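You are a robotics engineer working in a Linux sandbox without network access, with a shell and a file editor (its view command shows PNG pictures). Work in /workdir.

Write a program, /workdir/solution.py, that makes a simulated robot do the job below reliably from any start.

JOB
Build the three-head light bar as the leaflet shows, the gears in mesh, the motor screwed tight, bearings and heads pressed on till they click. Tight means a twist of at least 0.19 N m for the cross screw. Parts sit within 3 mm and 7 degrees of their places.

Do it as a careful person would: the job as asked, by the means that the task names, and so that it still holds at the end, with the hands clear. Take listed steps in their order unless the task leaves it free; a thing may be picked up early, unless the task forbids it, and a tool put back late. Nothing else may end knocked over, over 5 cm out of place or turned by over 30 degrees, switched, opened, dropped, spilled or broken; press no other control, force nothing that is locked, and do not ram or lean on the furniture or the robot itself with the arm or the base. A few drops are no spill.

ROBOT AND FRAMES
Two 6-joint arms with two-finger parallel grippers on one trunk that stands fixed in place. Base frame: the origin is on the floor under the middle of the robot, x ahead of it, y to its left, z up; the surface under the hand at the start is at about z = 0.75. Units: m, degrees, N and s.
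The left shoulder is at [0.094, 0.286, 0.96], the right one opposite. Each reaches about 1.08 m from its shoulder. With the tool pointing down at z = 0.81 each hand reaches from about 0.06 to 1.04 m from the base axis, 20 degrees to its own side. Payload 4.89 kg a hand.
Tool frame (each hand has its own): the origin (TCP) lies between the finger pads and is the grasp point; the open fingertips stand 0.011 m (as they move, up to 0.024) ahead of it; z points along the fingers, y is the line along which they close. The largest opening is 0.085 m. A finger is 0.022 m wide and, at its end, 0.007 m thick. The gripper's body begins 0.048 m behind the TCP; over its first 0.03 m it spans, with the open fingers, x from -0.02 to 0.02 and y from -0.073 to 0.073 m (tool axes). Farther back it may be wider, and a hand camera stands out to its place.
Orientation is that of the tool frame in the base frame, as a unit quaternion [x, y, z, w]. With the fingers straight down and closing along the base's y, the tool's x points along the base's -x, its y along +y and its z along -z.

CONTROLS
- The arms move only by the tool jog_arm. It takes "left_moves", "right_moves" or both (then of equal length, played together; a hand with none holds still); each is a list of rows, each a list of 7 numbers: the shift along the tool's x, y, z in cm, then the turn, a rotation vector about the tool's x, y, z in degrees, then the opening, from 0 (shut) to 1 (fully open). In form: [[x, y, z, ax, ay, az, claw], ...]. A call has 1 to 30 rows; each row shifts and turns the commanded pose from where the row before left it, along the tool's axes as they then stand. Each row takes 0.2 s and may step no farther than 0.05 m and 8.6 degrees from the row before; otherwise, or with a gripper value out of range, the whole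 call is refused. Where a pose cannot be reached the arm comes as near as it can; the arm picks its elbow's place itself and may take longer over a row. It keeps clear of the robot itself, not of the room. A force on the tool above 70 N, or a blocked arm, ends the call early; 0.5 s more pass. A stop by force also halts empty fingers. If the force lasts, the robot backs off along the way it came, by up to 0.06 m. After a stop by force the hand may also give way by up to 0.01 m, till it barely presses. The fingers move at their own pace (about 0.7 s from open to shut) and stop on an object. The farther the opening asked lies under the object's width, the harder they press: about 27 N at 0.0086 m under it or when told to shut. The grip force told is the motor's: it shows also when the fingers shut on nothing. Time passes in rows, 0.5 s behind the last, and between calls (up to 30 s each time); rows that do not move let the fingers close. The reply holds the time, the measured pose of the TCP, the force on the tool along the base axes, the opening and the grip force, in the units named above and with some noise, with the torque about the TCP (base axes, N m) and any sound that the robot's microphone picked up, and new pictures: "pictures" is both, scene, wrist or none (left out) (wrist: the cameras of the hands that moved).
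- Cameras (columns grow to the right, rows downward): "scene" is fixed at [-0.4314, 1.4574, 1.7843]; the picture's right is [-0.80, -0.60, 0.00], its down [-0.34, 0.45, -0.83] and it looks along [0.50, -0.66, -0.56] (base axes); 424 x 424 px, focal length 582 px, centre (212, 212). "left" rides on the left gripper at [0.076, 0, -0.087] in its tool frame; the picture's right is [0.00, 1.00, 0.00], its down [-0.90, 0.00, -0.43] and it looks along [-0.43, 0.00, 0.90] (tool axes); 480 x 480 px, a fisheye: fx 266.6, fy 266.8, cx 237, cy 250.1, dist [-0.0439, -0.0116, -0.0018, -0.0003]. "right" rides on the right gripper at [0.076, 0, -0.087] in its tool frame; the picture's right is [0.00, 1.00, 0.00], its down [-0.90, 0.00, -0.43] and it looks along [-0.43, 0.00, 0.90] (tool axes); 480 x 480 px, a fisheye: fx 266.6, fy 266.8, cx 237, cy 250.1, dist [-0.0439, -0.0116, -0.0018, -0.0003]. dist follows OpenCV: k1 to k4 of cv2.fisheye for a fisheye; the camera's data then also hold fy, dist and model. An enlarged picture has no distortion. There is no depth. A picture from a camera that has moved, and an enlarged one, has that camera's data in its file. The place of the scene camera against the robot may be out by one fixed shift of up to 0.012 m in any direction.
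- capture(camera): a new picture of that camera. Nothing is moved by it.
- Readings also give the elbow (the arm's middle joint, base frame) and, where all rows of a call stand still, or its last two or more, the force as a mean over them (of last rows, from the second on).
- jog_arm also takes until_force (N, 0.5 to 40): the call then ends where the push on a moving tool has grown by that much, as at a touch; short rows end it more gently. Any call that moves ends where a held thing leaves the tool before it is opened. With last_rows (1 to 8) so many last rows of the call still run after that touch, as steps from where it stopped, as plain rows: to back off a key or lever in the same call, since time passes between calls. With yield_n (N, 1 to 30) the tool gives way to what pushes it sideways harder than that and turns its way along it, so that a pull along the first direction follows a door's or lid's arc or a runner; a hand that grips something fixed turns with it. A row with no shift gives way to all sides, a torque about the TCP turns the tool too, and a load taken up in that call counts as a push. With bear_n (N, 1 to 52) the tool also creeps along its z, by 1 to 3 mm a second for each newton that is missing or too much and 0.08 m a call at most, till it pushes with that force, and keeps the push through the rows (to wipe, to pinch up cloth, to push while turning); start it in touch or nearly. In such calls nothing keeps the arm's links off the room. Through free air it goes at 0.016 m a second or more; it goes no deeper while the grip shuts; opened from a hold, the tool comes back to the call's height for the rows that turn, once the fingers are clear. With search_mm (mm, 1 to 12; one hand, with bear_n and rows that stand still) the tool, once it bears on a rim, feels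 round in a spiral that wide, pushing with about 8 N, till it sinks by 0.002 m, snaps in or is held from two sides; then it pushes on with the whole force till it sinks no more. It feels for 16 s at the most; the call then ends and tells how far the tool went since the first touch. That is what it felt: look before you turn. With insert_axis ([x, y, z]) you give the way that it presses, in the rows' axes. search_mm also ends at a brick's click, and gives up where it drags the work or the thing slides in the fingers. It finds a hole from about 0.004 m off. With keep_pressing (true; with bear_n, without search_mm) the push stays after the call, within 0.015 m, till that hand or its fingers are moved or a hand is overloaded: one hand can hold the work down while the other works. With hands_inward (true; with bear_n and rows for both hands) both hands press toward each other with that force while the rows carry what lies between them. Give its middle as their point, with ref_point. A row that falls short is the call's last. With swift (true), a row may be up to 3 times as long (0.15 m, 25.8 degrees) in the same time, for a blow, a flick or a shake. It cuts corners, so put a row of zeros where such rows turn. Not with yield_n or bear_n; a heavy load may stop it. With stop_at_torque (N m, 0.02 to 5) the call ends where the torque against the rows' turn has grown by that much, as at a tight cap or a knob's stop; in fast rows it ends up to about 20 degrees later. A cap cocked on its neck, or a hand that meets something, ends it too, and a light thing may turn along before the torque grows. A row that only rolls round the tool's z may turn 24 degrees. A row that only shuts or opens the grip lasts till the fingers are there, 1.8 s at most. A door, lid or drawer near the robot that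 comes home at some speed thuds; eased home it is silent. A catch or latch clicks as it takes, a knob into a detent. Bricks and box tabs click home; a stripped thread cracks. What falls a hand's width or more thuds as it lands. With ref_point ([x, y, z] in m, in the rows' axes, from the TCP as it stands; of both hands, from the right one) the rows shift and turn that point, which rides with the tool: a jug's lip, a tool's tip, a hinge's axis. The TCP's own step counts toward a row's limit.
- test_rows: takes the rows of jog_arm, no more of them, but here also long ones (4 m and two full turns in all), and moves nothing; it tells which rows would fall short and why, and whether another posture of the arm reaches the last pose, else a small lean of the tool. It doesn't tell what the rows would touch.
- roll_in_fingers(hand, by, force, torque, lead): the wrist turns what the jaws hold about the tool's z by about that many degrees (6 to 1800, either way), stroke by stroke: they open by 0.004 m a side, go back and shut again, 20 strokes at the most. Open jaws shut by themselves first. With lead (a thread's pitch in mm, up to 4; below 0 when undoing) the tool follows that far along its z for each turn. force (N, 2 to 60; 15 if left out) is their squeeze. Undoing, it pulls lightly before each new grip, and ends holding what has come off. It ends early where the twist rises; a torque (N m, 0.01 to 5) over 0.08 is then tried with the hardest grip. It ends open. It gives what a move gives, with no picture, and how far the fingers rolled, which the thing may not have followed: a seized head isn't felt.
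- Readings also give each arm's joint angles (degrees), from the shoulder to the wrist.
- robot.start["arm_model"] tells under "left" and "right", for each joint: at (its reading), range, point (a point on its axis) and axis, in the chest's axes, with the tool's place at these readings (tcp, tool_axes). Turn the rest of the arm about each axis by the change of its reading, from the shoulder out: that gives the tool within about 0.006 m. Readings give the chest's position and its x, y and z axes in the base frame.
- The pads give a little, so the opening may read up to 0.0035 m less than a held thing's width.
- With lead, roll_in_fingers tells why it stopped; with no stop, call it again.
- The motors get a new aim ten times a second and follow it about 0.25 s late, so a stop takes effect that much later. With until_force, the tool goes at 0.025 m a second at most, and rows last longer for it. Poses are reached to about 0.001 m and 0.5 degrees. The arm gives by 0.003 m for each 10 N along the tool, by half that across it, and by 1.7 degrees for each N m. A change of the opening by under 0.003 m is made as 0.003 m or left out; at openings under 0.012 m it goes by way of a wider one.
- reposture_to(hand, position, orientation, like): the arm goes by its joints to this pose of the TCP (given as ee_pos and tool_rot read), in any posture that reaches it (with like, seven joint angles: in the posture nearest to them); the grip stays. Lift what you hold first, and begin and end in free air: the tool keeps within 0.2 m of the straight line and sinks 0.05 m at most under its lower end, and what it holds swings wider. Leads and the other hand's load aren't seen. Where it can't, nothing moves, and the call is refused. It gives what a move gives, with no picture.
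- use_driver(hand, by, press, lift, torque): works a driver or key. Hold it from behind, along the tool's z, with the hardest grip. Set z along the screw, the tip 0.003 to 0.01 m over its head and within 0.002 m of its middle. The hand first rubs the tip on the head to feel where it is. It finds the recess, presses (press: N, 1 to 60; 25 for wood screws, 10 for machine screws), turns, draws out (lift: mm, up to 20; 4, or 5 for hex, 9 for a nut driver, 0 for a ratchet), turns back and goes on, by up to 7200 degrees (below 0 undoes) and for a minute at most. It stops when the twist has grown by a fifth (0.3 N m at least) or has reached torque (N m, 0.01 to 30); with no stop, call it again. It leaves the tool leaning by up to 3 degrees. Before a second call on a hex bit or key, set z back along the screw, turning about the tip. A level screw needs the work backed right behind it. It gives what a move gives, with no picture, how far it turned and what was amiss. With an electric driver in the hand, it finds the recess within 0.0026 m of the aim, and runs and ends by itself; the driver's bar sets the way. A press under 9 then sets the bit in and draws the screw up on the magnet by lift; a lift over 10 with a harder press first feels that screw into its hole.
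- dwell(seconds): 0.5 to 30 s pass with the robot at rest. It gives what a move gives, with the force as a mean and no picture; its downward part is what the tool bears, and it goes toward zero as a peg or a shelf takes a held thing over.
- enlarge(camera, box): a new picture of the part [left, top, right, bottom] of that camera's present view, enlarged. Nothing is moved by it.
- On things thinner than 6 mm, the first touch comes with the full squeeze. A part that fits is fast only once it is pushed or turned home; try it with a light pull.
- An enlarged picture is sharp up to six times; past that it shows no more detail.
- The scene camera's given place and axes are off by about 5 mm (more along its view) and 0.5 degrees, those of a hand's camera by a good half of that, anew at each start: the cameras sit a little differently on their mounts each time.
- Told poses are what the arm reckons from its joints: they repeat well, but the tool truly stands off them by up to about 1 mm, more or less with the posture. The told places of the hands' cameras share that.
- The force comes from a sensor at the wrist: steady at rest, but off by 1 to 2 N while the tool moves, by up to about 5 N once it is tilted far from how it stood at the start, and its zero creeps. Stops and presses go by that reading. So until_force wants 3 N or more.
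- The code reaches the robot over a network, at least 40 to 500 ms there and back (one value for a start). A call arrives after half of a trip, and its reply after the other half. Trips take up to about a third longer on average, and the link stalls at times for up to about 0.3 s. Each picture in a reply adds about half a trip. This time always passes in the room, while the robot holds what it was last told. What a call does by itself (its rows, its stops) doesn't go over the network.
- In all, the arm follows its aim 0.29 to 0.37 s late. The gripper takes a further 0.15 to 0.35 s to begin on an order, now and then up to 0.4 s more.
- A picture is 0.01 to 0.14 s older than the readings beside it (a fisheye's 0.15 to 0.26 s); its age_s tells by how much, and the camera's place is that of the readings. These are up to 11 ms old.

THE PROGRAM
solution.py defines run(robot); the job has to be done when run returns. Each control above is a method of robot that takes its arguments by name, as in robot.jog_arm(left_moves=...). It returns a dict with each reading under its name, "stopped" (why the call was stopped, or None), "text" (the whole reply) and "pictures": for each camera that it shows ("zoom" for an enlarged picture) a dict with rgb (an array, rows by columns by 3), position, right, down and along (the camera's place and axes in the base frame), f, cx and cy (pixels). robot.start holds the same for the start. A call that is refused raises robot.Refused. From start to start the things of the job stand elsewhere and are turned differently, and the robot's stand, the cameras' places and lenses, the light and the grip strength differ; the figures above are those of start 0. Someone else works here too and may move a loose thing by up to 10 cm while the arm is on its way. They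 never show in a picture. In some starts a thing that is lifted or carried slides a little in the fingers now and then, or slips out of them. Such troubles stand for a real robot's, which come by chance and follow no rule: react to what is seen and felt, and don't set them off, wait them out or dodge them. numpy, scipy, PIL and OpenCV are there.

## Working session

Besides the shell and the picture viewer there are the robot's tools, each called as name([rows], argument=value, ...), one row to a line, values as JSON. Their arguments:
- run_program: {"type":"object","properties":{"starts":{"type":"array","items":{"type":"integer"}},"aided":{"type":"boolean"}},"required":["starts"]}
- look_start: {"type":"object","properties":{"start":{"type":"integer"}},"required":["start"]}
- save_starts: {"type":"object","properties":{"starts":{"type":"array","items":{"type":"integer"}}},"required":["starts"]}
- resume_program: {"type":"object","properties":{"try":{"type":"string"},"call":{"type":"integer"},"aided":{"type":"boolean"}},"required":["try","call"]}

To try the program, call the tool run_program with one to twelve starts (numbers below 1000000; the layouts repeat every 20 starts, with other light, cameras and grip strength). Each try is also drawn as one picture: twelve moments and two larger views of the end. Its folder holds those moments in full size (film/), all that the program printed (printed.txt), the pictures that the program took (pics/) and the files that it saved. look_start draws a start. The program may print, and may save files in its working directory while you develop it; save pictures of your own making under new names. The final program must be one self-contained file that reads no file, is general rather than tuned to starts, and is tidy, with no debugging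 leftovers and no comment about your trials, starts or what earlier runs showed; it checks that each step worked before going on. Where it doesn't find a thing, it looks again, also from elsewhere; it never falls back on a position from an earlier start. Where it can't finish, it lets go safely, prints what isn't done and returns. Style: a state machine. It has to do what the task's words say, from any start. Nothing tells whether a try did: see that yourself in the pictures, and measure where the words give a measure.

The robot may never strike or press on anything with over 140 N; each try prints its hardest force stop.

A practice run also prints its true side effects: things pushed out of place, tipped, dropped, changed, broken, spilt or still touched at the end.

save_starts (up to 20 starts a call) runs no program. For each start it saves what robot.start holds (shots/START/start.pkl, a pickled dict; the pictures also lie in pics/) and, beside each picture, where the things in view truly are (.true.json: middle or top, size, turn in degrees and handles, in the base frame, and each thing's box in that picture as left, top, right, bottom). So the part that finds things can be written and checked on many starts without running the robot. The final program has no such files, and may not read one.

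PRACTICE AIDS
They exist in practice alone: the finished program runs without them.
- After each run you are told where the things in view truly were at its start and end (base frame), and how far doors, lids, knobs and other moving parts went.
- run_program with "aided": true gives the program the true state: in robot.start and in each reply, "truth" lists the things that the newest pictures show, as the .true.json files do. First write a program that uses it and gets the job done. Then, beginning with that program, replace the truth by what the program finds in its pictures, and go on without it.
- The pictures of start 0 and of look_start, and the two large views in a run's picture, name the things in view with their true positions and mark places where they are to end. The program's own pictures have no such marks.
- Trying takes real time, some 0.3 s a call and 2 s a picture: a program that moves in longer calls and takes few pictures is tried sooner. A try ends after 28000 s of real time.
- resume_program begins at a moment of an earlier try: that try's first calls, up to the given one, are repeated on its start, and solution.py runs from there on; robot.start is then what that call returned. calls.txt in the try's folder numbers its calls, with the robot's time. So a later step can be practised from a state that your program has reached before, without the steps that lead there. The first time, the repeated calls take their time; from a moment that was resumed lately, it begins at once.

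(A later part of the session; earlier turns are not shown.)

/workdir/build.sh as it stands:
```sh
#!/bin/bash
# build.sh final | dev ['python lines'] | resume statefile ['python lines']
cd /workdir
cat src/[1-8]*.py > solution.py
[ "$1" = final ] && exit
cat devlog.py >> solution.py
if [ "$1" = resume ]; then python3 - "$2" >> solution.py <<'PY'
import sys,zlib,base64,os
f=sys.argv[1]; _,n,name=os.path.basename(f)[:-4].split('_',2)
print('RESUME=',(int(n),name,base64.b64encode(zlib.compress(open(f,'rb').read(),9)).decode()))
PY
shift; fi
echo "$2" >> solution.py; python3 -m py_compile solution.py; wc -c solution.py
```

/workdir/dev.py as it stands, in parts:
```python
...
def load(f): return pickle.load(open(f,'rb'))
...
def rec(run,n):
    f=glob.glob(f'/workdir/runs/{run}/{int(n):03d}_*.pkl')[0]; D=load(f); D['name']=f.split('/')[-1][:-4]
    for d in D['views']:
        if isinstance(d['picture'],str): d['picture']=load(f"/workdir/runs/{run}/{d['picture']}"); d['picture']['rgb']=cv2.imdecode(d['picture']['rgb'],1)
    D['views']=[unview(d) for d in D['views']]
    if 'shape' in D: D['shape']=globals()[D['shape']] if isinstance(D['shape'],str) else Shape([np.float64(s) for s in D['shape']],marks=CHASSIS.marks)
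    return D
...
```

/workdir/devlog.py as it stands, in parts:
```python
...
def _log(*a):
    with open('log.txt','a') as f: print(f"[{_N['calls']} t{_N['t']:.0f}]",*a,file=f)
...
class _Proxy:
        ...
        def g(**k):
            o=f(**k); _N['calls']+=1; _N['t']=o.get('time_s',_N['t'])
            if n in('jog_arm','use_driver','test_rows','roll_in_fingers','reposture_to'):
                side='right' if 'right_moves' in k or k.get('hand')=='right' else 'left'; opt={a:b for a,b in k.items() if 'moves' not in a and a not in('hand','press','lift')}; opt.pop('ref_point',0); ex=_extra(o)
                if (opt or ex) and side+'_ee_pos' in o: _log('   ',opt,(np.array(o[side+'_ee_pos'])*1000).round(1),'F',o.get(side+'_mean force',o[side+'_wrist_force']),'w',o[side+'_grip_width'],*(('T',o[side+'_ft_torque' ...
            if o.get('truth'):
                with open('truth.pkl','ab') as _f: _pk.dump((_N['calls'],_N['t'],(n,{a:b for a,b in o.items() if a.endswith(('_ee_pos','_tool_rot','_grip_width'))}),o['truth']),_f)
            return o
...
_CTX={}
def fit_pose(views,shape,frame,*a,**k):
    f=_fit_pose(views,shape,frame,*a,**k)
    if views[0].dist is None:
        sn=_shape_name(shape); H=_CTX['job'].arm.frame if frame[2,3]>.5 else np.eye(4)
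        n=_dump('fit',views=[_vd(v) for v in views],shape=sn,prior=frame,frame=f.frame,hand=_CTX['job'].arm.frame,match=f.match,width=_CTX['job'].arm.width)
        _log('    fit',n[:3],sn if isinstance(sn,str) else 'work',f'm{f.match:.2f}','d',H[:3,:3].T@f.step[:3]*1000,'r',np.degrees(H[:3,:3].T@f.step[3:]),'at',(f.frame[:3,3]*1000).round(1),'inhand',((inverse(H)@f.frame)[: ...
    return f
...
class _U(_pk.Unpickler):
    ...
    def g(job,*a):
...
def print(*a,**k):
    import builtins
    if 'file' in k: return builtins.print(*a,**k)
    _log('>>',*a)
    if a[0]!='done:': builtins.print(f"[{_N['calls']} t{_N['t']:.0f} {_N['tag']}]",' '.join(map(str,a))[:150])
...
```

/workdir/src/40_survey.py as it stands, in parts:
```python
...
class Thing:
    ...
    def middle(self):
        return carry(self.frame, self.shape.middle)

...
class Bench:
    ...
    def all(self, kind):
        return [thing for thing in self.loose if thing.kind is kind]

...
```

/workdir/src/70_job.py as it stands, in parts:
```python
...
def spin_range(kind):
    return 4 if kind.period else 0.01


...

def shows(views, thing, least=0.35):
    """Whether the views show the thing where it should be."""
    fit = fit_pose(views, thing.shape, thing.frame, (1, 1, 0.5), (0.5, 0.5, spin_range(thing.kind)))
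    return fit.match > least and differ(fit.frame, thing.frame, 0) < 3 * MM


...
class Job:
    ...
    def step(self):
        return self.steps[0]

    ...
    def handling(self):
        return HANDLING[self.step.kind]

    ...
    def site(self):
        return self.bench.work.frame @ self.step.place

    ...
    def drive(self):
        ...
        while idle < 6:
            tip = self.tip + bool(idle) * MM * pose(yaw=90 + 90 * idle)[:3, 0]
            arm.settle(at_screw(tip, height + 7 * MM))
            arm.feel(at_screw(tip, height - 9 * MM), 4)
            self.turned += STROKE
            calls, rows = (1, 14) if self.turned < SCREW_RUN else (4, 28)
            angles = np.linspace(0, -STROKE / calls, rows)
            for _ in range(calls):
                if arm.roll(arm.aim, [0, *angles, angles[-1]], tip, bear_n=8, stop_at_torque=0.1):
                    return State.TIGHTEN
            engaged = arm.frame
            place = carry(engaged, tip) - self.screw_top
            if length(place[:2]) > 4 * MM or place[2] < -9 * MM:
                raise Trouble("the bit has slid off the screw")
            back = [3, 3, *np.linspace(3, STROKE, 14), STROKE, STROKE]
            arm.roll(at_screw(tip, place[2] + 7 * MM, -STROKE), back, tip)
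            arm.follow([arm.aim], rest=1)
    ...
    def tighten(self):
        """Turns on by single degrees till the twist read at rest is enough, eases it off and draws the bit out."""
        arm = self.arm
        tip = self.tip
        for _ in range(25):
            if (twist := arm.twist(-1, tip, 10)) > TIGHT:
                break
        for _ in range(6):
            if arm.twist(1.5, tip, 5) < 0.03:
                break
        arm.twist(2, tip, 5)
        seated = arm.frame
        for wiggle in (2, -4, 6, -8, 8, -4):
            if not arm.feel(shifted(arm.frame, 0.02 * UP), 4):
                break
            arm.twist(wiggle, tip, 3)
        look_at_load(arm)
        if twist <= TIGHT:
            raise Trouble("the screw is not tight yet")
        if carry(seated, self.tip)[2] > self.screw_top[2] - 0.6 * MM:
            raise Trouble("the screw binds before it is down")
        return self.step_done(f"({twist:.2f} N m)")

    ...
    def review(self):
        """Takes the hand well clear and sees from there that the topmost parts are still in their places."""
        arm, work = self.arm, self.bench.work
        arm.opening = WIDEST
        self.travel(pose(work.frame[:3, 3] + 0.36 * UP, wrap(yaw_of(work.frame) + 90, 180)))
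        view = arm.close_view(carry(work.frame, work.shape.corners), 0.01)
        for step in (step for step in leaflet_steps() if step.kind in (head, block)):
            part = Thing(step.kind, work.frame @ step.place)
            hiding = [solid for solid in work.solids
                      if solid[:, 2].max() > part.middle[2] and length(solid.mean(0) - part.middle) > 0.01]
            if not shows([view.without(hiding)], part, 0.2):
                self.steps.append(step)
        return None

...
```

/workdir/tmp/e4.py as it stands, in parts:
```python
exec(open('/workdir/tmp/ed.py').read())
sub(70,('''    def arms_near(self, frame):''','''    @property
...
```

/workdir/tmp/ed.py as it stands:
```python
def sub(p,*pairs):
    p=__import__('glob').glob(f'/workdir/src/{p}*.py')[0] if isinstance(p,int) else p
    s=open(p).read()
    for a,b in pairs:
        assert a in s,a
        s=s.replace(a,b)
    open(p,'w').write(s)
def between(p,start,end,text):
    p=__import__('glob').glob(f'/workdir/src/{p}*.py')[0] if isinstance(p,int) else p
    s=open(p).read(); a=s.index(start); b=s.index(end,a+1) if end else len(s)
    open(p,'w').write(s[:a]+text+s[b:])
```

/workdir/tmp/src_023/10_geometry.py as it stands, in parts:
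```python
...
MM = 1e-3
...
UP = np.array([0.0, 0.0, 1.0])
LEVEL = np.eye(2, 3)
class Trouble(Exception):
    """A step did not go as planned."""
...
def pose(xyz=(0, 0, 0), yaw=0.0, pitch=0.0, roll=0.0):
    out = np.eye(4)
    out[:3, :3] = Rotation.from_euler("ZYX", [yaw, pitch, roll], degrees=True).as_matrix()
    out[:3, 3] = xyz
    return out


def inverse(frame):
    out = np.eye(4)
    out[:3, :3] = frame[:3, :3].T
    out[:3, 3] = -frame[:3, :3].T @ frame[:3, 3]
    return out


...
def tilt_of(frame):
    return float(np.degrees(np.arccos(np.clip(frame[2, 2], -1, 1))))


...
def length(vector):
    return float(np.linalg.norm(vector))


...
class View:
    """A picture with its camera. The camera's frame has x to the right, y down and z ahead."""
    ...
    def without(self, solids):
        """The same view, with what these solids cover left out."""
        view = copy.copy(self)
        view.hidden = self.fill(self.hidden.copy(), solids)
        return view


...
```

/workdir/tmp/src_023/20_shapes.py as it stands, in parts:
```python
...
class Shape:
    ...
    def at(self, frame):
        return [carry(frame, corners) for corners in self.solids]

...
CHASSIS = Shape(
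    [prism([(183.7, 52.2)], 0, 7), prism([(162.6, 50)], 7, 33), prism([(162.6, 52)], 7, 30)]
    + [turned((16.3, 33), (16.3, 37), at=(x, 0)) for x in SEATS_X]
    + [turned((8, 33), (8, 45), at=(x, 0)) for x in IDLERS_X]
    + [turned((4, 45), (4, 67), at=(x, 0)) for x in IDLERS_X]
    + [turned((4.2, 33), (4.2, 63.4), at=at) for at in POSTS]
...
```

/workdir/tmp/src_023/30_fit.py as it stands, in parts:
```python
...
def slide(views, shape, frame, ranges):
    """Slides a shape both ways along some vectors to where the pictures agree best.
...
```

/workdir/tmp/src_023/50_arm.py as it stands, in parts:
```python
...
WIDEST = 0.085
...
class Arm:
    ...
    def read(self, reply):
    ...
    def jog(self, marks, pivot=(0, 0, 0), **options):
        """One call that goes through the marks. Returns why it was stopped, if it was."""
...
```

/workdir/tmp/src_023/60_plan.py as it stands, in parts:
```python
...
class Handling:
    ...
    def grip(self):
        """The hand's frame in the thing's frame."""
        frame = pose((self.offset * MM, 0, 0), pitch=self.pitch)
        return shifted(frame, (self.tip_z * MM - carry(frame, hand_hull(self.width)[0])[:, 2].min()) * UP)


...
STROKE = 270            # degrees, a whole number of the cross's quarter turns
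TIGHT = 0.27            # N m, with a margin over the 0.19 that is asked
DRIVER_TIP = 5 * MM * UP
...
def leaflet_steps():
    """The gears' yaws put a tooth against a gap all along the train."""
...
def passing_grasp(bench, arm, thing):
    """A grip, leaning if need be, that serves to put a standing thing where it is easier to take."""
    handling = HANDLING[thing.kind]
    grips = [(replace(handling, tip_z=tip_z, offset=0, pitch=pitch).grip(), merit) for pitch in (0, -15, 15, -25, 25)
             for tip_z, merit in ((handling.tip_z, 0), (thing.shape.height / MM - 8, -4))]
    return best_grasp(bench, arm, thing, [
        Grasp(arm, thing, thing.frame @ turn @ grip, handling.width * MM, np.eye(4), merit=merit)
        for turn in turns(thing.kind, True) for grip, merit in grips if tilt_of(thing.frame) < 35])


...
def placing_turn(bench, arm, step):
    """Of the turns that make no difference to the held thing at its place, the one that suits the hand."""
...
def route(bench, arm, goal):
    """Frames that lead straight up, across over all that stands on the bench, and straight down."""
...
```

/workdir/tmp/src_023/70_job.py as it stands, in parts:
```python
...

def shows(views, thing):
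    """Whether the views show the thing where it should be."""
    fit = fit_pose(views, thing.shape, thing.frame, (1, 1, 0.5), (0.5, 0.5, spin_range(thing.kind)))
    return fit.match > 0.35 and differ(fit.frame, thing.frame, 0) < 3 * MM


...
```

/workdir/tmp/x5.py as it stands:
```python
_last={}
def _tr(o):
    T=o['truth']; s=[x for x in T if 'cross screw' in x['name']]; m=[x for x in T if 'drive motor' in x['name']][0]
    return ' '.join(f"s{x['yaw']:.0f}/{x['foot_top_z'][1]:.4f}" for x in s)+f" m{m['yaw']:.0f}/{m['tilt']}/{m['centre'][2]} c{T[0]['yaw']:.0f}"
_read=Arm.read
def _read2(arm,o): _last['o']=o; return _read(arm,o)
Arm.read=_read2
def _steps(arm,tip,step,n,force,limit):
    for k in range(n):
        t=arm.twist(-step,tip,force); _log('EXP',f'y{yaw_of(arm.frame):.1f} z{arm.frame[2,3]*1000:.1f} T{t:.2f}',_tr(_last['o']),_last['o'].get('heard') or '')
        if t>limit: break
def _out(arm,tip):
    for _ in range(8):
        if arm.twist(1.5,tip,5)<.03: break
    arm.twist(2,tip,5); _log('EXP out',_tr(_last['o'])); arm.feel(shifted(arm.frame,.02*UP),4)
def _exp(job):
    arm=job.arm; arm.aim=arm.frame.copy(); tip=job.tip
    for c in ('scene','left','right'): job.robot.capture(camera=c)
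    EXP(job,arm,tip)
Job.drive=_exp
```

```bash
cd /workdir; grep EXP runs/025_start38/log.txt | cut -d' ' -f4- | sed 's/0\.8/8/g'
```

```text
y121.1 z971.8 T0.02 s-25/8180 s-91/8180 m90/0/817 c-90 
y111.1 z971.8 T0.02 s-34/8180 s-91/8180 m90/0/817 c-90 
y101.0 z971.8 T0.02 s-44/8180 s-91/8180 m90/0/817 c-90 
y91.0 z971.7 T0.01 s-54/8180 s-91/8180 m90/0/817 c-90 
y81.0 z971.7 T0.02 s-64/8180 s-91/8180 m90/0/817 c-90 
y70.9 z971.7 T0.02 s-74/8180 s-91/8180 m90/0/817 c-90 
y61.0 z971.8 T0.01 s-84/8180 s-91/8180 m90/0/817 c-90 
y51.3 z971.7 T0.02 s-94/8180 s-91/8180 m90/0/817 c-90 
y50.1 z971.7 T0.03 s-95/8180 s-91/8180 m90/0/817 c-90 
y48.9 z971.6 T0.04 s-96/8180 s-91/8180 m90/0/817 c-90 
y48.3 z971.7 T0.03 s-97/8180 s-91/8180 m90/0/817 c-90 
y47.2 z971.6 T0.02 s-98/8180 s-91/8180 m90/0/817 c-90 
y46.0 z971.7 T0.04 s-99/8180 s-91/8180 m90/0/817 c-90 
y45.0 z971.5 T0.04 s-99/8180 s-91/8180 m90/0/817 c-90 
y44.0 z971.4 T0.09 s-100/8180 s-91/8180 m90/0/817 c-90 
y43.0 z971.7 T0.04 s-101/8180 s-91/8180 m90/0/817 c-90 
y42.1 z971.5 T0.06 s-102/8180 s-91/8180 m90/0/817 c-90 
y41.2 z971.5 T0.07 s-103/8180 s-91/8180 m90/0/817 c-90 
y40.2 z971.5 T0.15 s-104/8180 s-91/8180 m90/0/817 c-90 
y39.3 z971.6 T0.09 s-105/8180 s-91/8180 m90/0/817 c-90 
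y38.5 z971.4 T0.17 s-106/8180 s-91/8180 m90/0/817 c-90 
y37.2 z971.6 T0.15 s-107/8180 s-91/8180 m90/0/817 c-90 
y36.3 z971.7 T0.15 s-108/8180 s-91/8180 m90/0/817 c-90 
y34.8 z971.6 T0.02 s-110/8180 s-91/8180 m90/0/817 c-90 
y34.2 z971.5 T0.01 s-110/8180 s-91/8180 m90/0/817 c-90 
y33.1 z971.7 T0.01 s-111/8180 s-91/8180 m90/0/817 c-90 
y32.0 z971.7 T0.02 s-113/8180 s-91/8180 m90/0/817 c-90 
y30.9 z971.4 T0.01 s-114/8180 s-91/8180 m90/0/817 c-90 
y30.3 z971.5 T0.01 s-114/8180 s-91/8180 m90/0/817 c-90 
y29.0 z971.5 T0.02 s-116/8180 s-91/8180 m90/0/817 c-90 
y27.9 z971.5 T0.01 s-117/8180 s-91/8180 m90/0/817 c-90 
y27.3 z971.5 T0.01 s-117/8180 s-91/8180 m90/0/817 c-90 
y26.3 z971.5 T0.02 s-119/8180 s-91/8180 m90/0/817 c-90 
y25.2 z971.5 T0.03 s-120/8180 s-91/8180 m90/0/817 c-90 
y23.9 z971.5 T0.03 s-121/8180 s-91/8180 m90/0/817 c-90 
y23.1 z971.6 T0.01 s-122/8180 s-91/8180 m90/0/817 c-90 
y22.1 z971.6 T0.01 s-123/8180 s-91/8180 m90/0/817 c-90 
y20.9 z971.6 T0.01 s-124/8180 s-91/8180 m90/0/817 c-90 
y19.9 z971.6 T0.02 s-125/8180 s-91/8180 m90/0/817 c-90 
y19.3 z971.6 T0.01 s-126/8180 s-91/8180 m90/0/817 c-90 
y18.2 z971.6 T0.02 s-127/8180 s-91/8180 m90/0/817 c-90 
y17.0 z971.5 T0.02 s-128/8180 s-91/8180 m90/0/817 c-90 
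y15.9 z971.6 T0.01 s-129/8180 s-91/8180 m90/0/817 c-90 
y15.2 z971.5 T0.02 s-130/8180 s-91/8180 m90/0/817 c-90 
y13.9 z971.4 T0.02 s-131/8180 s-91/8180 m90/0/817 c-90 
y13.2 z971.6 T0.02 s-132/8180 s-91/8180 m90/0/817 c-90 
y11.9 z971.4 T0.06 s-133/8180 s-91/8180 m90/0/817 c-90 
y11.2 z971.5 T0.18 s-133/8180 s-91/8180 m90/0/817 c-90 
y11.0 z971.3 T0.48 s-133/8180 s-91/8180 m90/0/817 c-90 
y10.4 z971.3 T0.77 s-133/8180 s-91/8180 m90/0/817 c-90 
out s-133/8180 s-91/8180 m90/0/817 c-90
y97.7 z972.3 T0.02 s-133/8180 s-91/8180 m90/0/817 c-90 
y95.7 z972.3 T0.02 s-133/8180 s-91/8180 m90/0/817 c-90 
y94.0 z972.3 T0.02 s-133/8180 s-91/8180 m90/0/817 c-90 
y91.9 z972.4 T0.01 s-133/8180 s-91/8180 m90/0/817 c-90 
y89.8 z972.3 T0.02 s-133/8180 s-91/8180 m90/0/817 c-90 
y87.6 z972.3 T0.01 s-133/8180 s-91/8180 m90/0/817 c-90 
y85.8 z972.3 T0.01 s-133/8180 s-91/8180 m90/0/817 c-90 
y83.7 z972.3 T0.00 s-133/8180 s-91/8180 m90/0/817 c-90 
y81.6 z972.6 T0.01 s-133/8180 s-91/8180 m90/0/817 c-90 
y79.8 z972.6 T0.01 s-133/8180 s-91/8180 m90/0/817 c-90 
y77.7 z972.6 T0.02 s-133/8180 s-91/8180 m90/0/817 c-90 
y75.9 z972.4 T0.01 s-133/8180 s-91/8180 m90/0/817 c-90 
y73.7 z972.4 T0.01 s-133/8180 s-91/8180 m90/0/817 c-90 
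y71.9 z972.4 T-0.01 s-133/8180 s-91/8180 m90/0/817 c-90 
y69.9 z972.3 T0.00 s-133/8180 s-91/8180 m90/0/817 c-90 
y67.7 z972.2 T-0.02 s-133/8180 s-91/8180 m90/0/817 c-90 
y65.6 z972.2 T-0.04 s-133/8180 s-91/8180 m90/0/817 c-90 
y63.9 z971.5 T-0.01 s-133/8180 s-91/8180 m90/0/817 c-90 
y61.8 z971.5 T0.02 s-133/8180 s-91/8180 m90/0/817 c-90 
y59.7 z971.5 T0.02 s-133/8180 s-91/8180 m90/0/817 c-90 
y57.7 z971.2 T0.03 s-133/8180 s-91/8180 m90/0/817 c-90 
y55.8 z971.2 T0.03 s-133/8180 s-91/8180 m90/0/817 c-90 
y53.7 z971.2 T0.03 s-133/8180 s-91/8180 m90/0/817 c-90 
y52.2 z971.3 T0.23 s-133/8180 s-92/8180 m90/0/817 c-90 
y51.3 z971.2 T0.31 s-133/8180 s-92/8180 m90/0/817 c-90 
y49.7 z971.2 T0.02 s-133/8180 s-94/8180 m90/0/817 c-90 
y48.7 z971.2 T0.02 s-133/8180 s-95/8180 m90/0/817 c-90 
y48.0 z971.4 T0.15 s-133/8180 s-96/8180 m90/0/817 c-90 
y47.6 z971.4 T0.35 s-133/8180 s-96/8180 m90/0/817 c-90 
y46.7 z971.3 T0.32 s-133/8180 s-97/8180 m90/0/817 c-90 
y45.4 z971.3 T0.34 s-133/8180 s-98/8180 m90/0/817 c-90 
y44.4 z971.4 T0.28 s-133/8180 s-99/8180 m90/0/817 c-90 
y43.7 z971.4 T0.47 s-133/8180 s-100/8180 m90/0/817 c-90 
y43.1 z971.3 T86 s-133/8180 s-100/8180 m90/0/817 c-90 
out s-133/8180 s-100/8180 m90/0/817 c-90
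```

```bash
cd /workdir; ./build.sh resume runs/024_start38/state_0572_drive.pkl "$(cat tmp/x5.py)
def EXP(job,arm,tip):
    arm.feel(shifted(arm.aim,-.016*UP),4); _steps(arm,tip,11.7,10,8,.5); _steps(arm,tip,.5,30,10,1.5); _out(arm,tip)
"
```

```text
441926 solution.py
```

resume_program(try="024_start38", call=539, aided=true)

```text
start 38: the program ran to its end; ended at 1251 s after 49 calls; force stops 0; side effects: lb tools pz is still touched; picture: runs/026_start38/film.png
truly, at the start (base frame, m): short bar chassis middle [0.488, 0.122, 0.783], turned -90.0 degrees; geared spindle middle [0.506, 0.372, 0.785], turned 175.0 degrees; geared spindle middle [0.601, 0.453, 0.791], turned -57.0 degrees; geared spindle middle [0.697, 0.281, 0.785], turned 12.0 degrees; idler gear middle [0.386, 0.342, 0.76], turned 105.0 degrees; motor sleeve middle [0.383, 0.423, 0.763], turned -26.0 degrees; end block middle [0.582, 0.259, 0.768], turned 168.0 degrees; idler gear middle [0.347, 0.075, 0.76], turned -55.0 degrees; motor sleeve middle [0.576, 0.062, 0.763], turned 120.0 degrees; end block middle [0.424, -0.185, 0.768], turned 3.0 degrees; drive motor middle [0.579, 0.629, 0.772], turned 112.0 degrees; ball bearing middle [0.331, 0.271, 0.756], turned 136.0 degrees; beam head middle [0.698, -0.242, 0.77], turned 142.0 degrees; ball bearing middle [0.708, 0.538, 0.756], turned 80.0 degrees; beam head middle [0.7, 0.134, 0.77], turned -107.0 degrees; ball bearing middle [0.416, 0.495, 0.756], turned 140.0 degrees
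truly, at the end (base frame, m): short bar chassis middle [0.489, 0.122, 0.783], turned -90.0 degrees; geared spindle middle [0.489, 0.001, 0.82], turned 172.0 degrees; geared spindle middle [0.489, 0.104, 0.82], turned -74.0 degrees; geared spindle middle [0.489, 0.208, 0.82], turned 25.0 degrees; idler gear middle [0.489, 0.053, 0.805], turned 110.0 degrees; motor sleeve middle [0.525, 0.252, 0.796], turned -25.0 degrees; end block middle [0.582, 0.259, 0.768], turned 168.0 degrees; idler gear middle [0.489, 0.156, 0.805], turned -130.0 degrees; motor sleeve middle [0.451, 0.252, 0.796], turned -163.0 degrees; end block middle [0.424, -0.185, 0.768], turned 3.0 degrees; drive motor middle [0.489, 0.252, 0.817], turned 90.0 degrees; beam head middle [0.698, -0.242, 0.77], turned 142.0 degrees; beam head middle [0.7, 0.134, 0.77], turned -107.0 degrees; beam head middle [0.644, 0.014, 0.77], turned -37.0 degrees; cross screw middle [0.525, 0.252, 0.809], turned -133.0 degrees; cross screw middle [0.451, 0.252, 0.809], turned -91.0 degrees
[621 t1251 ] Not done: screw 2 tight, driver back in its stand, head 1, head 2, head 3, end block 1, end block 2
```

```bash
cd /workdir; grep EXP runs/026_start38/log.txt | cut -d' ' -f4- | sed 's/\/0\.8180//g'
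```

```text
y119.5 z971.5 T0.03 s-28 s-91 m90/0/0.817 c-90 
y107.8 z971.8 T0.02 s-39 s-91 m90/0/0.817 c-90 
y96.2 z971.9 T0.02 s-51 s-91 m90/0/0.817 c-90 
y84.4 z971.6 T0.01 s-63 s-91 m90/0/0.817 c-90 
y72.6 z971.6 T0.02 s-74 s-91 m90/0/0.817 c-90 
y60.8 z971.6 T0.00 s-86 s-91 m90/0/0.817 c-90 
y49.3 z971.5 T0.00 s-97 s-91 m90/0/0.817 c-90 
y38.1 z971.5 T0.17 s-106 s-91 m90/0/0.817 c-90 
y26.0 z971.6 T0.02 s-119 s-91 m90/0/0.817 c-90 
y14.4 z971.5 T0.02 s-130 s-91 m90/0/0.817 c-90 
y13.7 z971.5 T0.01 s-131 s-91 m90/0/0.817 c-90 
y13.2 z971.5 T0.02 s-131 s-91 m90/0/0.817 c-90 
y12.6 z971.5 T0.00 s-132 s-91 m90/0/0.817 c-90 
y12.2 z971.5 T0.02 s-133 s-91 m90/0/0.817 c-90 
y11.6 z971.5 T0.05 s-133 s-91 m90/0/0.817 c-90 
y11.2 z971.4 T0.17 s-133 s-91 m90/0/0.817 c-90 
y11.3 z971.4 T0.25 s-133 s-91 m90/0/0.817 c-90 
y11.0 z971.3 T0.55 s-133 s-91 m90/0/0.817 c-90 
y10.7 z971.3 T0.70 s-133 s-91 m90/0/0.817 c-90 
y10.4 z971.5 T0.80 s-133 s-91 m90/0/0.817 c-90 
y10.4 z971.5 T0.80 s-133 s-91 m90/0/0.817 c-90 
y9.6 z971.4 T1.01 s-133 s-91 m90/0/0.817 c-90 
y9.5 z971.4 T1.04 s-133 s-91 m90/0/0.817 c-90 
y9.1 z971.4 T1.09 s-133 s-91 m90/0/0.817 c-90 
y8.8 z971.5 T1.23 s-133 s-91 m90/0/0.817 c-90 
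y8.5 z971.2 T1.26 s-133 s-91 m90/0/0.817 c-90 
y7.7 z971.3 T1.22 s-133 s-91 m90/0/0.817 c-90 
y7.5 z971.3 T1.28 s-133 s-91 m90/0/0.817 c-90 
y7.1 z971.0 T1.28 s-133 s-91 m90/0/0.817 c-90 
y6.3 z970.9 T1.30 s-133 s-91 m90/0/0.817 c-90 
y6.2 z970.9 T1.27 s-133 s-91 m90/0/0.817 c-90 
y5.3 z970.8 T1.16 s-133 s-91 m90/0/0.817 c-90 
y4.8 z971.0 T1.16 s-133 s-91 m90/0/0.817 c-90 
y4.4 z971.0 T1.15 s-133 s-91 m90/0/0.817 c-90 
y3.8 z971.0 T1.12 s-133 s-91 m90/0/0.817 c-90 
y3.3 z971.1 T1.15 s-133 s-91 m90/0/0.817 c-90 
y2.7 z970.7 T1.14 s-133 s-91 m90/0/0.817 c-90 
y2.2 z970.7 T1.10 s-133 s-91 m90/0/0.817 c-90 
y1.6 z970.7 T1.09 s-133 s-91 m90/0/0.817 c-90 
y1.0 z970.5 T1.09 s-133 s-91 m90/0/0.817 c-90 
out s-133 s-91 m90/0/0.817 c-90
```

```bash
cd /workdir && cp -r src tmp/src_024 && cat > tmp/e1.py <<'E'
exec(open('/workdir/tmp/ed.py').read())
sub(60,("TIGHT = 0.27            # N m, with a margin over the 0.19 that is asked",
        "TIGHT = 0.6             # N m; well over the 0.19 that is asked, since a head rubs before it is home"),
('''    grips = [(replace(handling, tip_z=tip_z, offset=0, pitch=pitch).grip(), merit) for pitch in (0, -15, 15, -25, 25)
             for tip_z, merit in ((handling.tip_z, 0), (thing.shape.height / MM - 8, -4))]
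''','''    grips = [(replace(handling, tip_z=tip_z, offset=offset, pitch=pitch).grip(), merit - abs(offset) / 20)
             for pitch in (0, -15, 15, -25, 25) for offset in np.unique(np.linspace(-1.2, 1.2, 9) * handling.offset)
             for tip_z, merit in ((handling.tip_z, 0), (thing.shape.height / MM - 8, -4))]
'''))
sub(70,('''        for _ in range(25):
            if (twist''','''        for _ in range(35):
            if (twist'''),("stop_at_torque=0.1)","stop_at_torque=0.15)"),
('''            if not shows([view.without(hiding)], part, 0.2):
''','''            views = [view.without(hiding)]
            part.frame = slide(views, part.shape, part.frame, 2.5 * MM * LEVEL)[1]
            if not shows(views, part, 0.2):
'''))
E
python3 tmp/e1.py; cat > tmp/t50.py <<'E'
exec(open('/workdir/dev.py').read())
for run in sorted(glob.glob('runs/02[34]_*')):
    run=run[5:]; fs=sorted(glob.glob(f'runs/{run}/*_end_review_fit.pkl')); out=[]
    if not fs: continue
    D=rec(run,fs[0].split('/')[-1][:3]); steps=[st for st in leaflet_steps() if st.kind is not driver]
    V=View(D['views'][0].picture,D['views'][0].frame)
    W=D['prior']@inverse([st for st in steps if st.kind is head][0].place)
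    work=Thing(chassis,W,Shape(CHASSIS.solids+sum([st.kind.shape.at(st.place) for st in steps],[])))
    for st in steps[-5:]:
        part=Thing(st.kind,W@st.place)
        v=V.without([so for so in work.solids if so[:,2].max()>part.middle[2] and length(so.mean(0)-part.middle)>.01])
        sc,F=slide([v],part.shape,part.frame,2.5*MM*LEVEL)
        f=fit_pose([v],part.shape,F,(1,1,.5),(.5,.5,spin_range(part.kind))); out.append(f'{f.match:.2f}/{sc:.2f}')
    print(run,*out)
E
python3 tmp/t50.py; cat > tmp/t54.py <<'E'
exec(open('/workdir/dev.py').read()); import os; os.chdir('/workdir/tmp'); exec(open('/workdir/devlog.py').read())
_CTX['robot']=None
job=_U(open('/workdir/runs/024_start41/state_0714_choose.pkl','rb')).load(); B=job.bench; th=B.all(block)[0]
for f in (final_grasp,passing_grasp,shifting_grasp):
    for arm in job.arms:
        t0=time.time(); g=f(B,arm,th); print(f.__name__,arm.side,g and (g.merit,g.slack,(inverse(th.frame)@g.frame)[:3,3]*1000,tilt_of(g.frame)),time.time()-t0)
E
python3 tmp/t54.py
```

```text
023_start28 0.82/0.64 0.83/0.66 0.78/0.61 0.29/0.99 0.90/1.00
023_start29 0.80/0.63 0.83/0.64 0.72/0.59 0.86/0.99 0.90/0.99
023_start30 0.82/0.64 0.84/0.66 0.75/0.60 0.84/0.99 0.81/1.00
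023_start31 0.74/0.63 0.79/0.65 0.70/0.59 0.47/0.98 0.91/1.00
023_start32 0.83/0.62 0.88/0.66 0.75/0.60 0.92/1.00 0.16/0.98
023_start33 0.78/0.62 0.89/0.65 0.73/0.61 0.92/0.99 0.48/0.98
023_start34 0.82/0.62 0.84/0.64 0.74/0.55 0.79/0.99 0.83/0.95
023_start5 0.15/0.16 0.07/0.17 0.04/0.10 0.03/0.17 0.10/0.23
024_start0 0.13/0.17 0.06/0.15 0.08/0.15 0.00/0.15 0.00/0.17
024_start35 0.75/0.63 0.81/0.66 0.68/0.60 0.93/0.99 0.91/1.00
024_start36 0.74/0.62 0.80/0.63 0.65/0.53 0.85/0.98 0.53/0.92
024_start37 0.75/0.61 0.82/0.65 0.73/0.60 0.92/0.98 0.91/0.99
024_start38 0.76/0.62 0.84/0.67 0.70/0.59 0.84/1.00 0.91/1.00
024_start39 0.76/0.62 0.83/0.65 0.75/0.59 0.93/1.00 0.91/0.99
024_start40 0.77/0.62 0.85/0.63 0.73/0.58 0.93/0.97 0.81/1.00
024_start42 0.82/0.64 0.80/0.65 0.70/0.55 0.84/0.98 0.49/0.91
024_start43 0.79/0.64 0.85/0.65 0.74/0.56 0.84/0.99 0.28/0.85
024_start44 0.70/0.61 0.76/0.64 0.65/0.52 0.84/0.98 0.73/0.94
024_start5 0.13/0.16 0.13/0.16 0.08/0.15 0.00/0.18 0.00/0.28
[0 t0 ] final_grasp left None 0.5850143432617188
[0 t0 ] final_grasp right None 0.07236051559448242
[0 t0 ] passing_grasp left (np.float64(0.7111882631407216), 0.003, array([-34.2 ,   0.  ,  39.44]), 9.734517300533532e-06) 4.087170124053955
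[0 t0 ] passing_grasp right (np.float64(1.0813322075595007), 0.003, array([-34.2 ,   0.  ,  39.44]), 9.734517300533532e-06) 4.226912975311279
[0 t0 ] shifting_grasp left None 0.22589659690856934
[0 t0 ] shifting_grasp right None 0.33182215690612793
```

```bash
cd /workdir && cat > tmp/e1.py <<'E'
exec(open('/workdir/tmp/ed.py').read())
sub(70,("def shows(views, thing, least=0.35):","def shows(views, thing):"),("fit.match > least and differ","fit.match > 0.35 and differ"),
('''            views = [view.without(hiding)]
            part.frame = slide(views, part.shape, part.frame, 2.5 * MM * LEVEL)[1]
            if not shows(views, part, 0.2):
''','''            if slide([view.without(hiding)], part.shape, part.frame, 2.5 * MM * LEVEL)[0] < 0.4:
'''))
E
python3 tmp/e1.py; cat > tmp/x6.py <<'E'
TMAX=5200; SMAX=20; _dropped=set(); _hover=Job.hover
def _hover2(job):
    arm=job.arm; key=job.step.text
    rng=_N.setdefault('rng',np.random.default_rng(int(job.robot.start['left_ee_pos'][0]*1e4)))
    if key not in _dropped and job.step.kind in DROP and (_dropped.add(key) or rng.random()<DROP[job.step.kind]):
        arm.held=arm.held@inverse(placing_turn(job.bench,arm,job.step))
        goal=job.site@pose(np.multiply(job.handling.hover,MM))@inverse(arm.held)
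        marks=arm.marks([*route(job.bench,arm,goal),goal,goal,goal,goal],.045); k=int(rng.integers(int(.2*len(marks)),len(marks)-6))
        while k>24: arm.jog(marks[:20]); marks=marks[20:]; k-=20
        real=arm.robot
        class R:
            def jog_arm(s,**kw):
                for r in kw[arm.side+'_moves'][k:]: r[6]=(arm.width+.006)/WIDEST
                return real.jog_arm(**kw)
        arm.robot=R()
        try: arm.jog(marks[:k+4])
        finally: arm.robot=real
        arm.jog([arm.aim]*4); raise Trouble('DROP')
    _hover(job)
Job.hover=_hover2
_recover=Job.recover
def _recover2(job):
    if job.steps and job.setbacks>4 and not job.arm.load:
        k,n=job.step.kind,job.step.text[-1]; print('GAVE UP',job.step.text); r=_recover(job)
        gone=[job.step.text]+{bearing:['spindle '+n,'head '+n],spindle:['head '+n],sleeve:['motor','screw'],motor:['screw']}.get(k,[])
        job.steps=[s for s in job.steps if not s.text.startswith(tuple(gone))]; k.count-=1; job.setbacks=0; job.near_place=False
        return r if job.steps else None
    return _recover(job)
Job.recover=_recover2
_print=print
def print(*a,**k):
    if 'file' in k or str(a[0]).startswith(('GAVE','Not','The','BUG','dev')): return _print(*a,**k)
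    _log('>>',*a)
E
./build.sh dev "$(cat tmp/x6.py)
SKIP=('tight','driver'); DROP={bearing:1,spindle:.6,idler:1,sleeve:1,motor:1,screw:1,head:.6,block:1}"
```

```text
103241 solution.py
```

run_program(starts=[45,46,47,48], aided=true)

```text
start 45: the program ran to its end; ended at 5207 s after 2048 calls; force stops 0; side effects: none; picture: runs/027_start45/film.png
truly, at the start (base frame, m): short bar chassis middle [0.484, 0.096, 0.783], turned -88.0 degrees; geared spindle middle [0.515, 0.379, 0.785], turned 112.0 degrees; geared spindle middle [0.377, 0.487, 0.785], turned 5.0 degrees; geared spindle middle [0.491, 0.504, 0.785], turned 26.0 degrees; idler gear middle [0.357, 0.268, 0.76], turned 22.0 degrees; motor sleeve middle [0.578, 0.054, 0.763], turned -115.0 degrees; end block middle [0.683, 0.194, 0.768], turned 69.0 degrees; idler gear middle [0.369, 0.158, 0.76], turned -78.0 degrees; motor sleeve middle [0.319, -0.023, 0.763], turned 97.0 degrees; end block middle [0.372, 0.053, 0.768], turned -8.0 degrees; drive motor middle [0.398, 0.387, 0.772], turned -2.0 degrees; ball bearing middle [0.695, 0.335, 0.756], turned 48.0 degrees; beam head middle [0.366, -0.19, 0.77], turned 14.0 degrees; ball bearing middle [0.59, -0.001, 0.756], turned -117.0 degrees; beam head middle [0.606, -0.32, 0.77], turned -52.0 degrees; ball bearing middle [0.702, 0.443, 0.756], turned 111.0 degrees
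truly, at the end (base frame, m): short bar chassis middle [0.484, 0.097, 0.783], turned -88.0 degrees; geared spindle middle [0.481, 0.182, 0.82], turned -71.0 degrees; geared spindle middle [0.485, 0.079, 0.82], turned 10.0 degrees; geared spindle middle [0.491, 0.504, 0.785], turned 26.0 degrees; idler gear middle [0.483, 0.13, 0.805], turned 52.0 degrees; end block middle [0.627, 0.219, 0.76], turned -108.0 degrees; idler gear middle [0.393, 0.085, 0.775], turned 131.0 degrees; motor sleeve middle [0.516, 0.227, 0.796], turned -103.0 degrees; end block middle [0.477, 0.27, 0.776], turned 93.0 degrees; drive motor middle [0.479, 0.226, 0.817], turned 92.0 degrees; beam head middle [0.481, 0.182, 0.865], turned 16.0 degrees; beam head middle [0.606, -0.32, 0.77], turned -52.0 degrees; ball bearing middle [0.504, -0.01, 0.792], turned 151.0 degrees; beam head middle [0.485, 0.079, 0.865], turned -166.0 degrees; blue tote middle [0.875, -0.35, 0.8], turned -94.0 degrees; cross screwdriver middle [0.669, -0.167, 0.851], turned -78.0 degrees
[430 t1072 bearing3_fetch] GAVE UP bearing 3
[995 t2684 idler2_choose] GAVE UP idler 2
[2048 t5206 endblock2_survey] dev limit
[2048 t5206 endblock2_survey] Not done: end block 2

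start 46: the program ran to its end; ended at 4071 s after 1643 calls; force stops 0; side effects: none; picture: runs/027_start46/film.png
truly, at the start (base frame, m): short bar chassis middle [0.595, 0.05, 0.783], turned -90.0 degrees; geared spindle middle [0.855, 0.332, 0.785], turned 157.0 degrees; geared spindle middle [0.624, 0.486, 0.785], turned 90.0 degrees; geared spindle middle [0.776, 0.158, 0.785], turned -27.0 degrees; idler gear middle [0.444, 0.243, 0.76], turned -65.0 degrees; motor sleeve middle [0.498, -0.044, 0.763], turned 77.0 degrees; end block middle [0.799, -0.023, 0.768], turned -24.0 degrees; idler gear middle [0.485, 0.333, 0.76], turned -97.0 degrees; motor sleeve middle [0.634, -0.188, 0.763], turned 33.0 degrees; end block middle [0.703, -0.073, 0.768], turned -16.0 degrees; drive motor middle [0.557, 0.339, 0.772], turned 4.0 degrees; ball bearing middle [0.428, -0.05, 0.756], turned -51.0 degrees; beam head middle [0.453, -0.232, 0.77], turned -158.0 degrees; ball bearing middle [0.513, 0.431, 0.756], turned 30.0 degrees; beam head middle [0.537, -0.447, 0.77], turned -83.0 degrees; ball bearing middle [0.616, 0.299, 0.756], turned 64.0 degrees
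truly, at the end (base frame, m): short bar chassis middle [0.595, 0.05, 0.783], turned -90.0 degrees; geared spindle middle [0.595, 0.032, 0.82], turned -57.0 degrees; geared spindle middle [0.595, -0.071, 0.82], turned 90.0 degrees; geared spindle middle [0.595, 0.135, 0.82], turned -73.0 degrees; idler gear middle [0.488, 0.076, 0.775], turned -73.0 degrees; motor sleeve middle [0.632, 0.179, 0.796], turned -73.0 degrees; end block middle [0.595, -0.124, 0.776], turned 90.0 degrees; idler gear middle [0.595, 0.084, 0.805], turned -70.0 degrees; motor sleeve middle [0.558, 0.18, 0.796], turned -77.0 degrees; end block middle [0.595, 0.224, 0.776], turned -90.0 degrees; drive motor middle [0.595, 0.179, 0.817], turned -90.0 degrees; beam head middle [0.595, 0.032, 0.865], turned -158.0 degrees; beam head middle [0.595, -0.071, 0.865], turned -24.0 degrees; beam head middle [0.595, 0.135, 0.865], turned 71.0 degrees; cross screw middle [0.558, 0.179, 0.815], turned -22.0 degrees; cross screw middle [0.632, 0.179, 0.815], turned -95.0 degrees
[806 t2076 idler2_choose] GAVE UP idler 2
[1643 t4071 end_review] The light bar is built.

start 47: the program ran to its end; ended at 5189 s after 2069 calls; force stops 0; side effects: none; picture: runs/027_start47/film.png
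truly, at the start (base frame, m): short bar chassis middle [0.532, 0.307, 0.783], turned 87.0 degrees; geared spindle middle [0.66, 0.622, 0.791], turned -90.0 degrees; geared spindle middle [0.53, 0.723, 0.785], turned -137.0 degrees; geared spindle middle [0.741, 0.473, 0.785], turned 14.0 degrees; idler gear middle [0.412, 0.367, 0.76], turned -126.0 degrees; motor sleeve middle [0.377, 0.451, 0.763], turned -14.0 degrees; end block middle [0.73, 0.341, 0.768], turned 91.0 degrees; idler gear middle [0.365, 0.185, 0.76], turned 16.0 degrees; motor sleeve middle [0.767, 0.257, 0.763], turned 108.0 degrees; end block middle [0.56, 0.052, 0.768], turned 58.0 degrees; drive motor middle [0.432, 0.616, 0.772], turned -22.0 degrees; ball bearing middle [0.424, 0.485, 0.756], turned 169.0 degrees; beam head middle [0.698, 0.19, 0.77], turned -146.0 degrees; ball bearing middle [0.703, 0.256, 0.756], turned -158.0 degrees; beam head middle [0.63, -0.184, 0.77], turned 49.0 degrees; ball bearing middle [0.575, 0.617, 0.756], turned -27.0 degrees
truly, at the end (base frame, m): short bar chassis middle [0.532, 0.307, 0.783], turned 87.0 degrees; geared spindle middle [0.534, 0.325, 0.82], turned 56.0 degrees; geared spindle middle [0.538, 0.428, 0.82], turned -125.0 degrees; geared spindle middle [0.529, 0.221, 0.82], turned -126.0 degrees; idler gear middle [0.536, 0.377, 0.805], turned 148.0 degrees; motor sleeve middle [0.484, 0.204, 0.796], turned -40.0 degrees; end block middle [0.573, 0.52, 0.764], turned -93.0 degrees; idler gear middle [0.531, 0.273, 0.805], turned -12.0 degrees; motor sleeve middle [0.563, 0.176, 0.796], turned 55.0 degrees; end block middle [0.524, 0.133, 0.776], turned -93.0 degrees; drive motor middle [0.432, 0.616, 0.772], turned -22.0 degrees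; beam head middle [0.615, -0.037, 0.773], turned 56.0 degrees; beam head middle [0.529, 0.221, 0.865], turned 133.0 degrees; cross screw middle [0.446, 0.208, 0.759], turned 92.0 degrees; screw holder middle [0.42, 0.07, 0.758], turned -90.0 degrees; cross screwdriver middle [0.712, -0.026, 0.851], turned -64.0 degrees
[1129 t2629 sleeve2_choose] GAVE UP sleeve 2
[1603 t3795 head3_choose] GAVE UP head 3
[2068 t5178 endblock2_choose] GAVE UP end block 2
[2069 t5189 endblock2_recover] The light bar is built.

start 48: the program ran to its end; ended at 3620 s after 1422 calls; force stops 0; side effects: none; picture: runs/027_start48/film.png
truly, at the start (base frame, m): short bar chassis middle [0.595, 0.25, 0.783], turned -90.0 degrees; geared spindle middle [0.754, 0.346, 0.785], turned 53.0 degrees; geared spindle middle [0.565, 0.695, 0.785], turned -97.0 degrees; geared spindle middle [0.804, 0.559, 0.785], turned 5.0 degrees; idler gear middle [0.623, 0.6, 0.76], turned 137.0 degrees; motor sleeve middle [0.644, 0.477, 0.763], turned 28.0 degrees; end block middle [0.787, 0.091, 0.768], turned -32.0 degrees; idler gear middle [0.481, 0.343, 0.76], turned 1.0 degrees; motor sleeve middle [0.505, 0.252, 0.763], turned -7.0 degrees; end block middle [0.448, 0.195, 0.768], turned 72.0 degrees; drive motor middle [0.522, 0.507, 0.772], turned -17.0 degrees; ball bearing middle [0.429, 0.582, 0.756], turned -120.0 degrees; beam head middle [0.505, -0.111, 0.77], turned -85.0 degrees; ball bearing middle [0.715, 0.194, 0.756], turned 173.0 degrees; beam head middle [0.554, -0.002, 0.77], turned 73.0 degrees; ball bearing middle [0.705, 0.705, 0.756], turned 160.0 degrees
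truly, at the end (base frame, m): short bar chassis middle [0.595, 0.25, 0.783], turned -90.0 degrees; geared spindle middle [0.595, 0.232, 0.82], turned 40.0 degrees; geared spindle middle [0.595, 0.129, 0.82], turned -107.0 degrees; geared spindle middle [0.595, 0.336, 0.82], turned -41.0 degrees; idler gear middle [0.595, 0.284, 0.805], turned 70.0 degrees; motor sleeve middle [0.558, 0.379, 0.796], turned -136.0 degrees; end block middle [0.595, 0.076, 0.776], turned -90.0 degrees; idler gear middle [0.595, 0.18, 0.805], turned -70.0 degrees; motor sleeve middle [0.579, 0.326, 0.816], turned -13.0 degrees; end block middle [0.595, 0.424, 0.776], turned 90.0 degrees; drive motor middle [0.522, 0.507, 0.772], turned -17.0 degrees; beam head middle [0.595, 0.129, 0.865], turned -179.0 degrees; beam head middle [0.595, 0.232, 0.865], turned 73.0 degrees; beam head middle [0.595, 0.336, 0.865], turned -164.0 degrees; cross screw middle [0.705, 0.048, 0.759], turned 69.0 degrees; cross screw middle [0.76, 0.179, 0.759], turned -130.0 degrees
[1013 t2618 sleeve2_choose] GAVE UP sleeve 2
[1422 t3620 end_review] The light bar is built.
```

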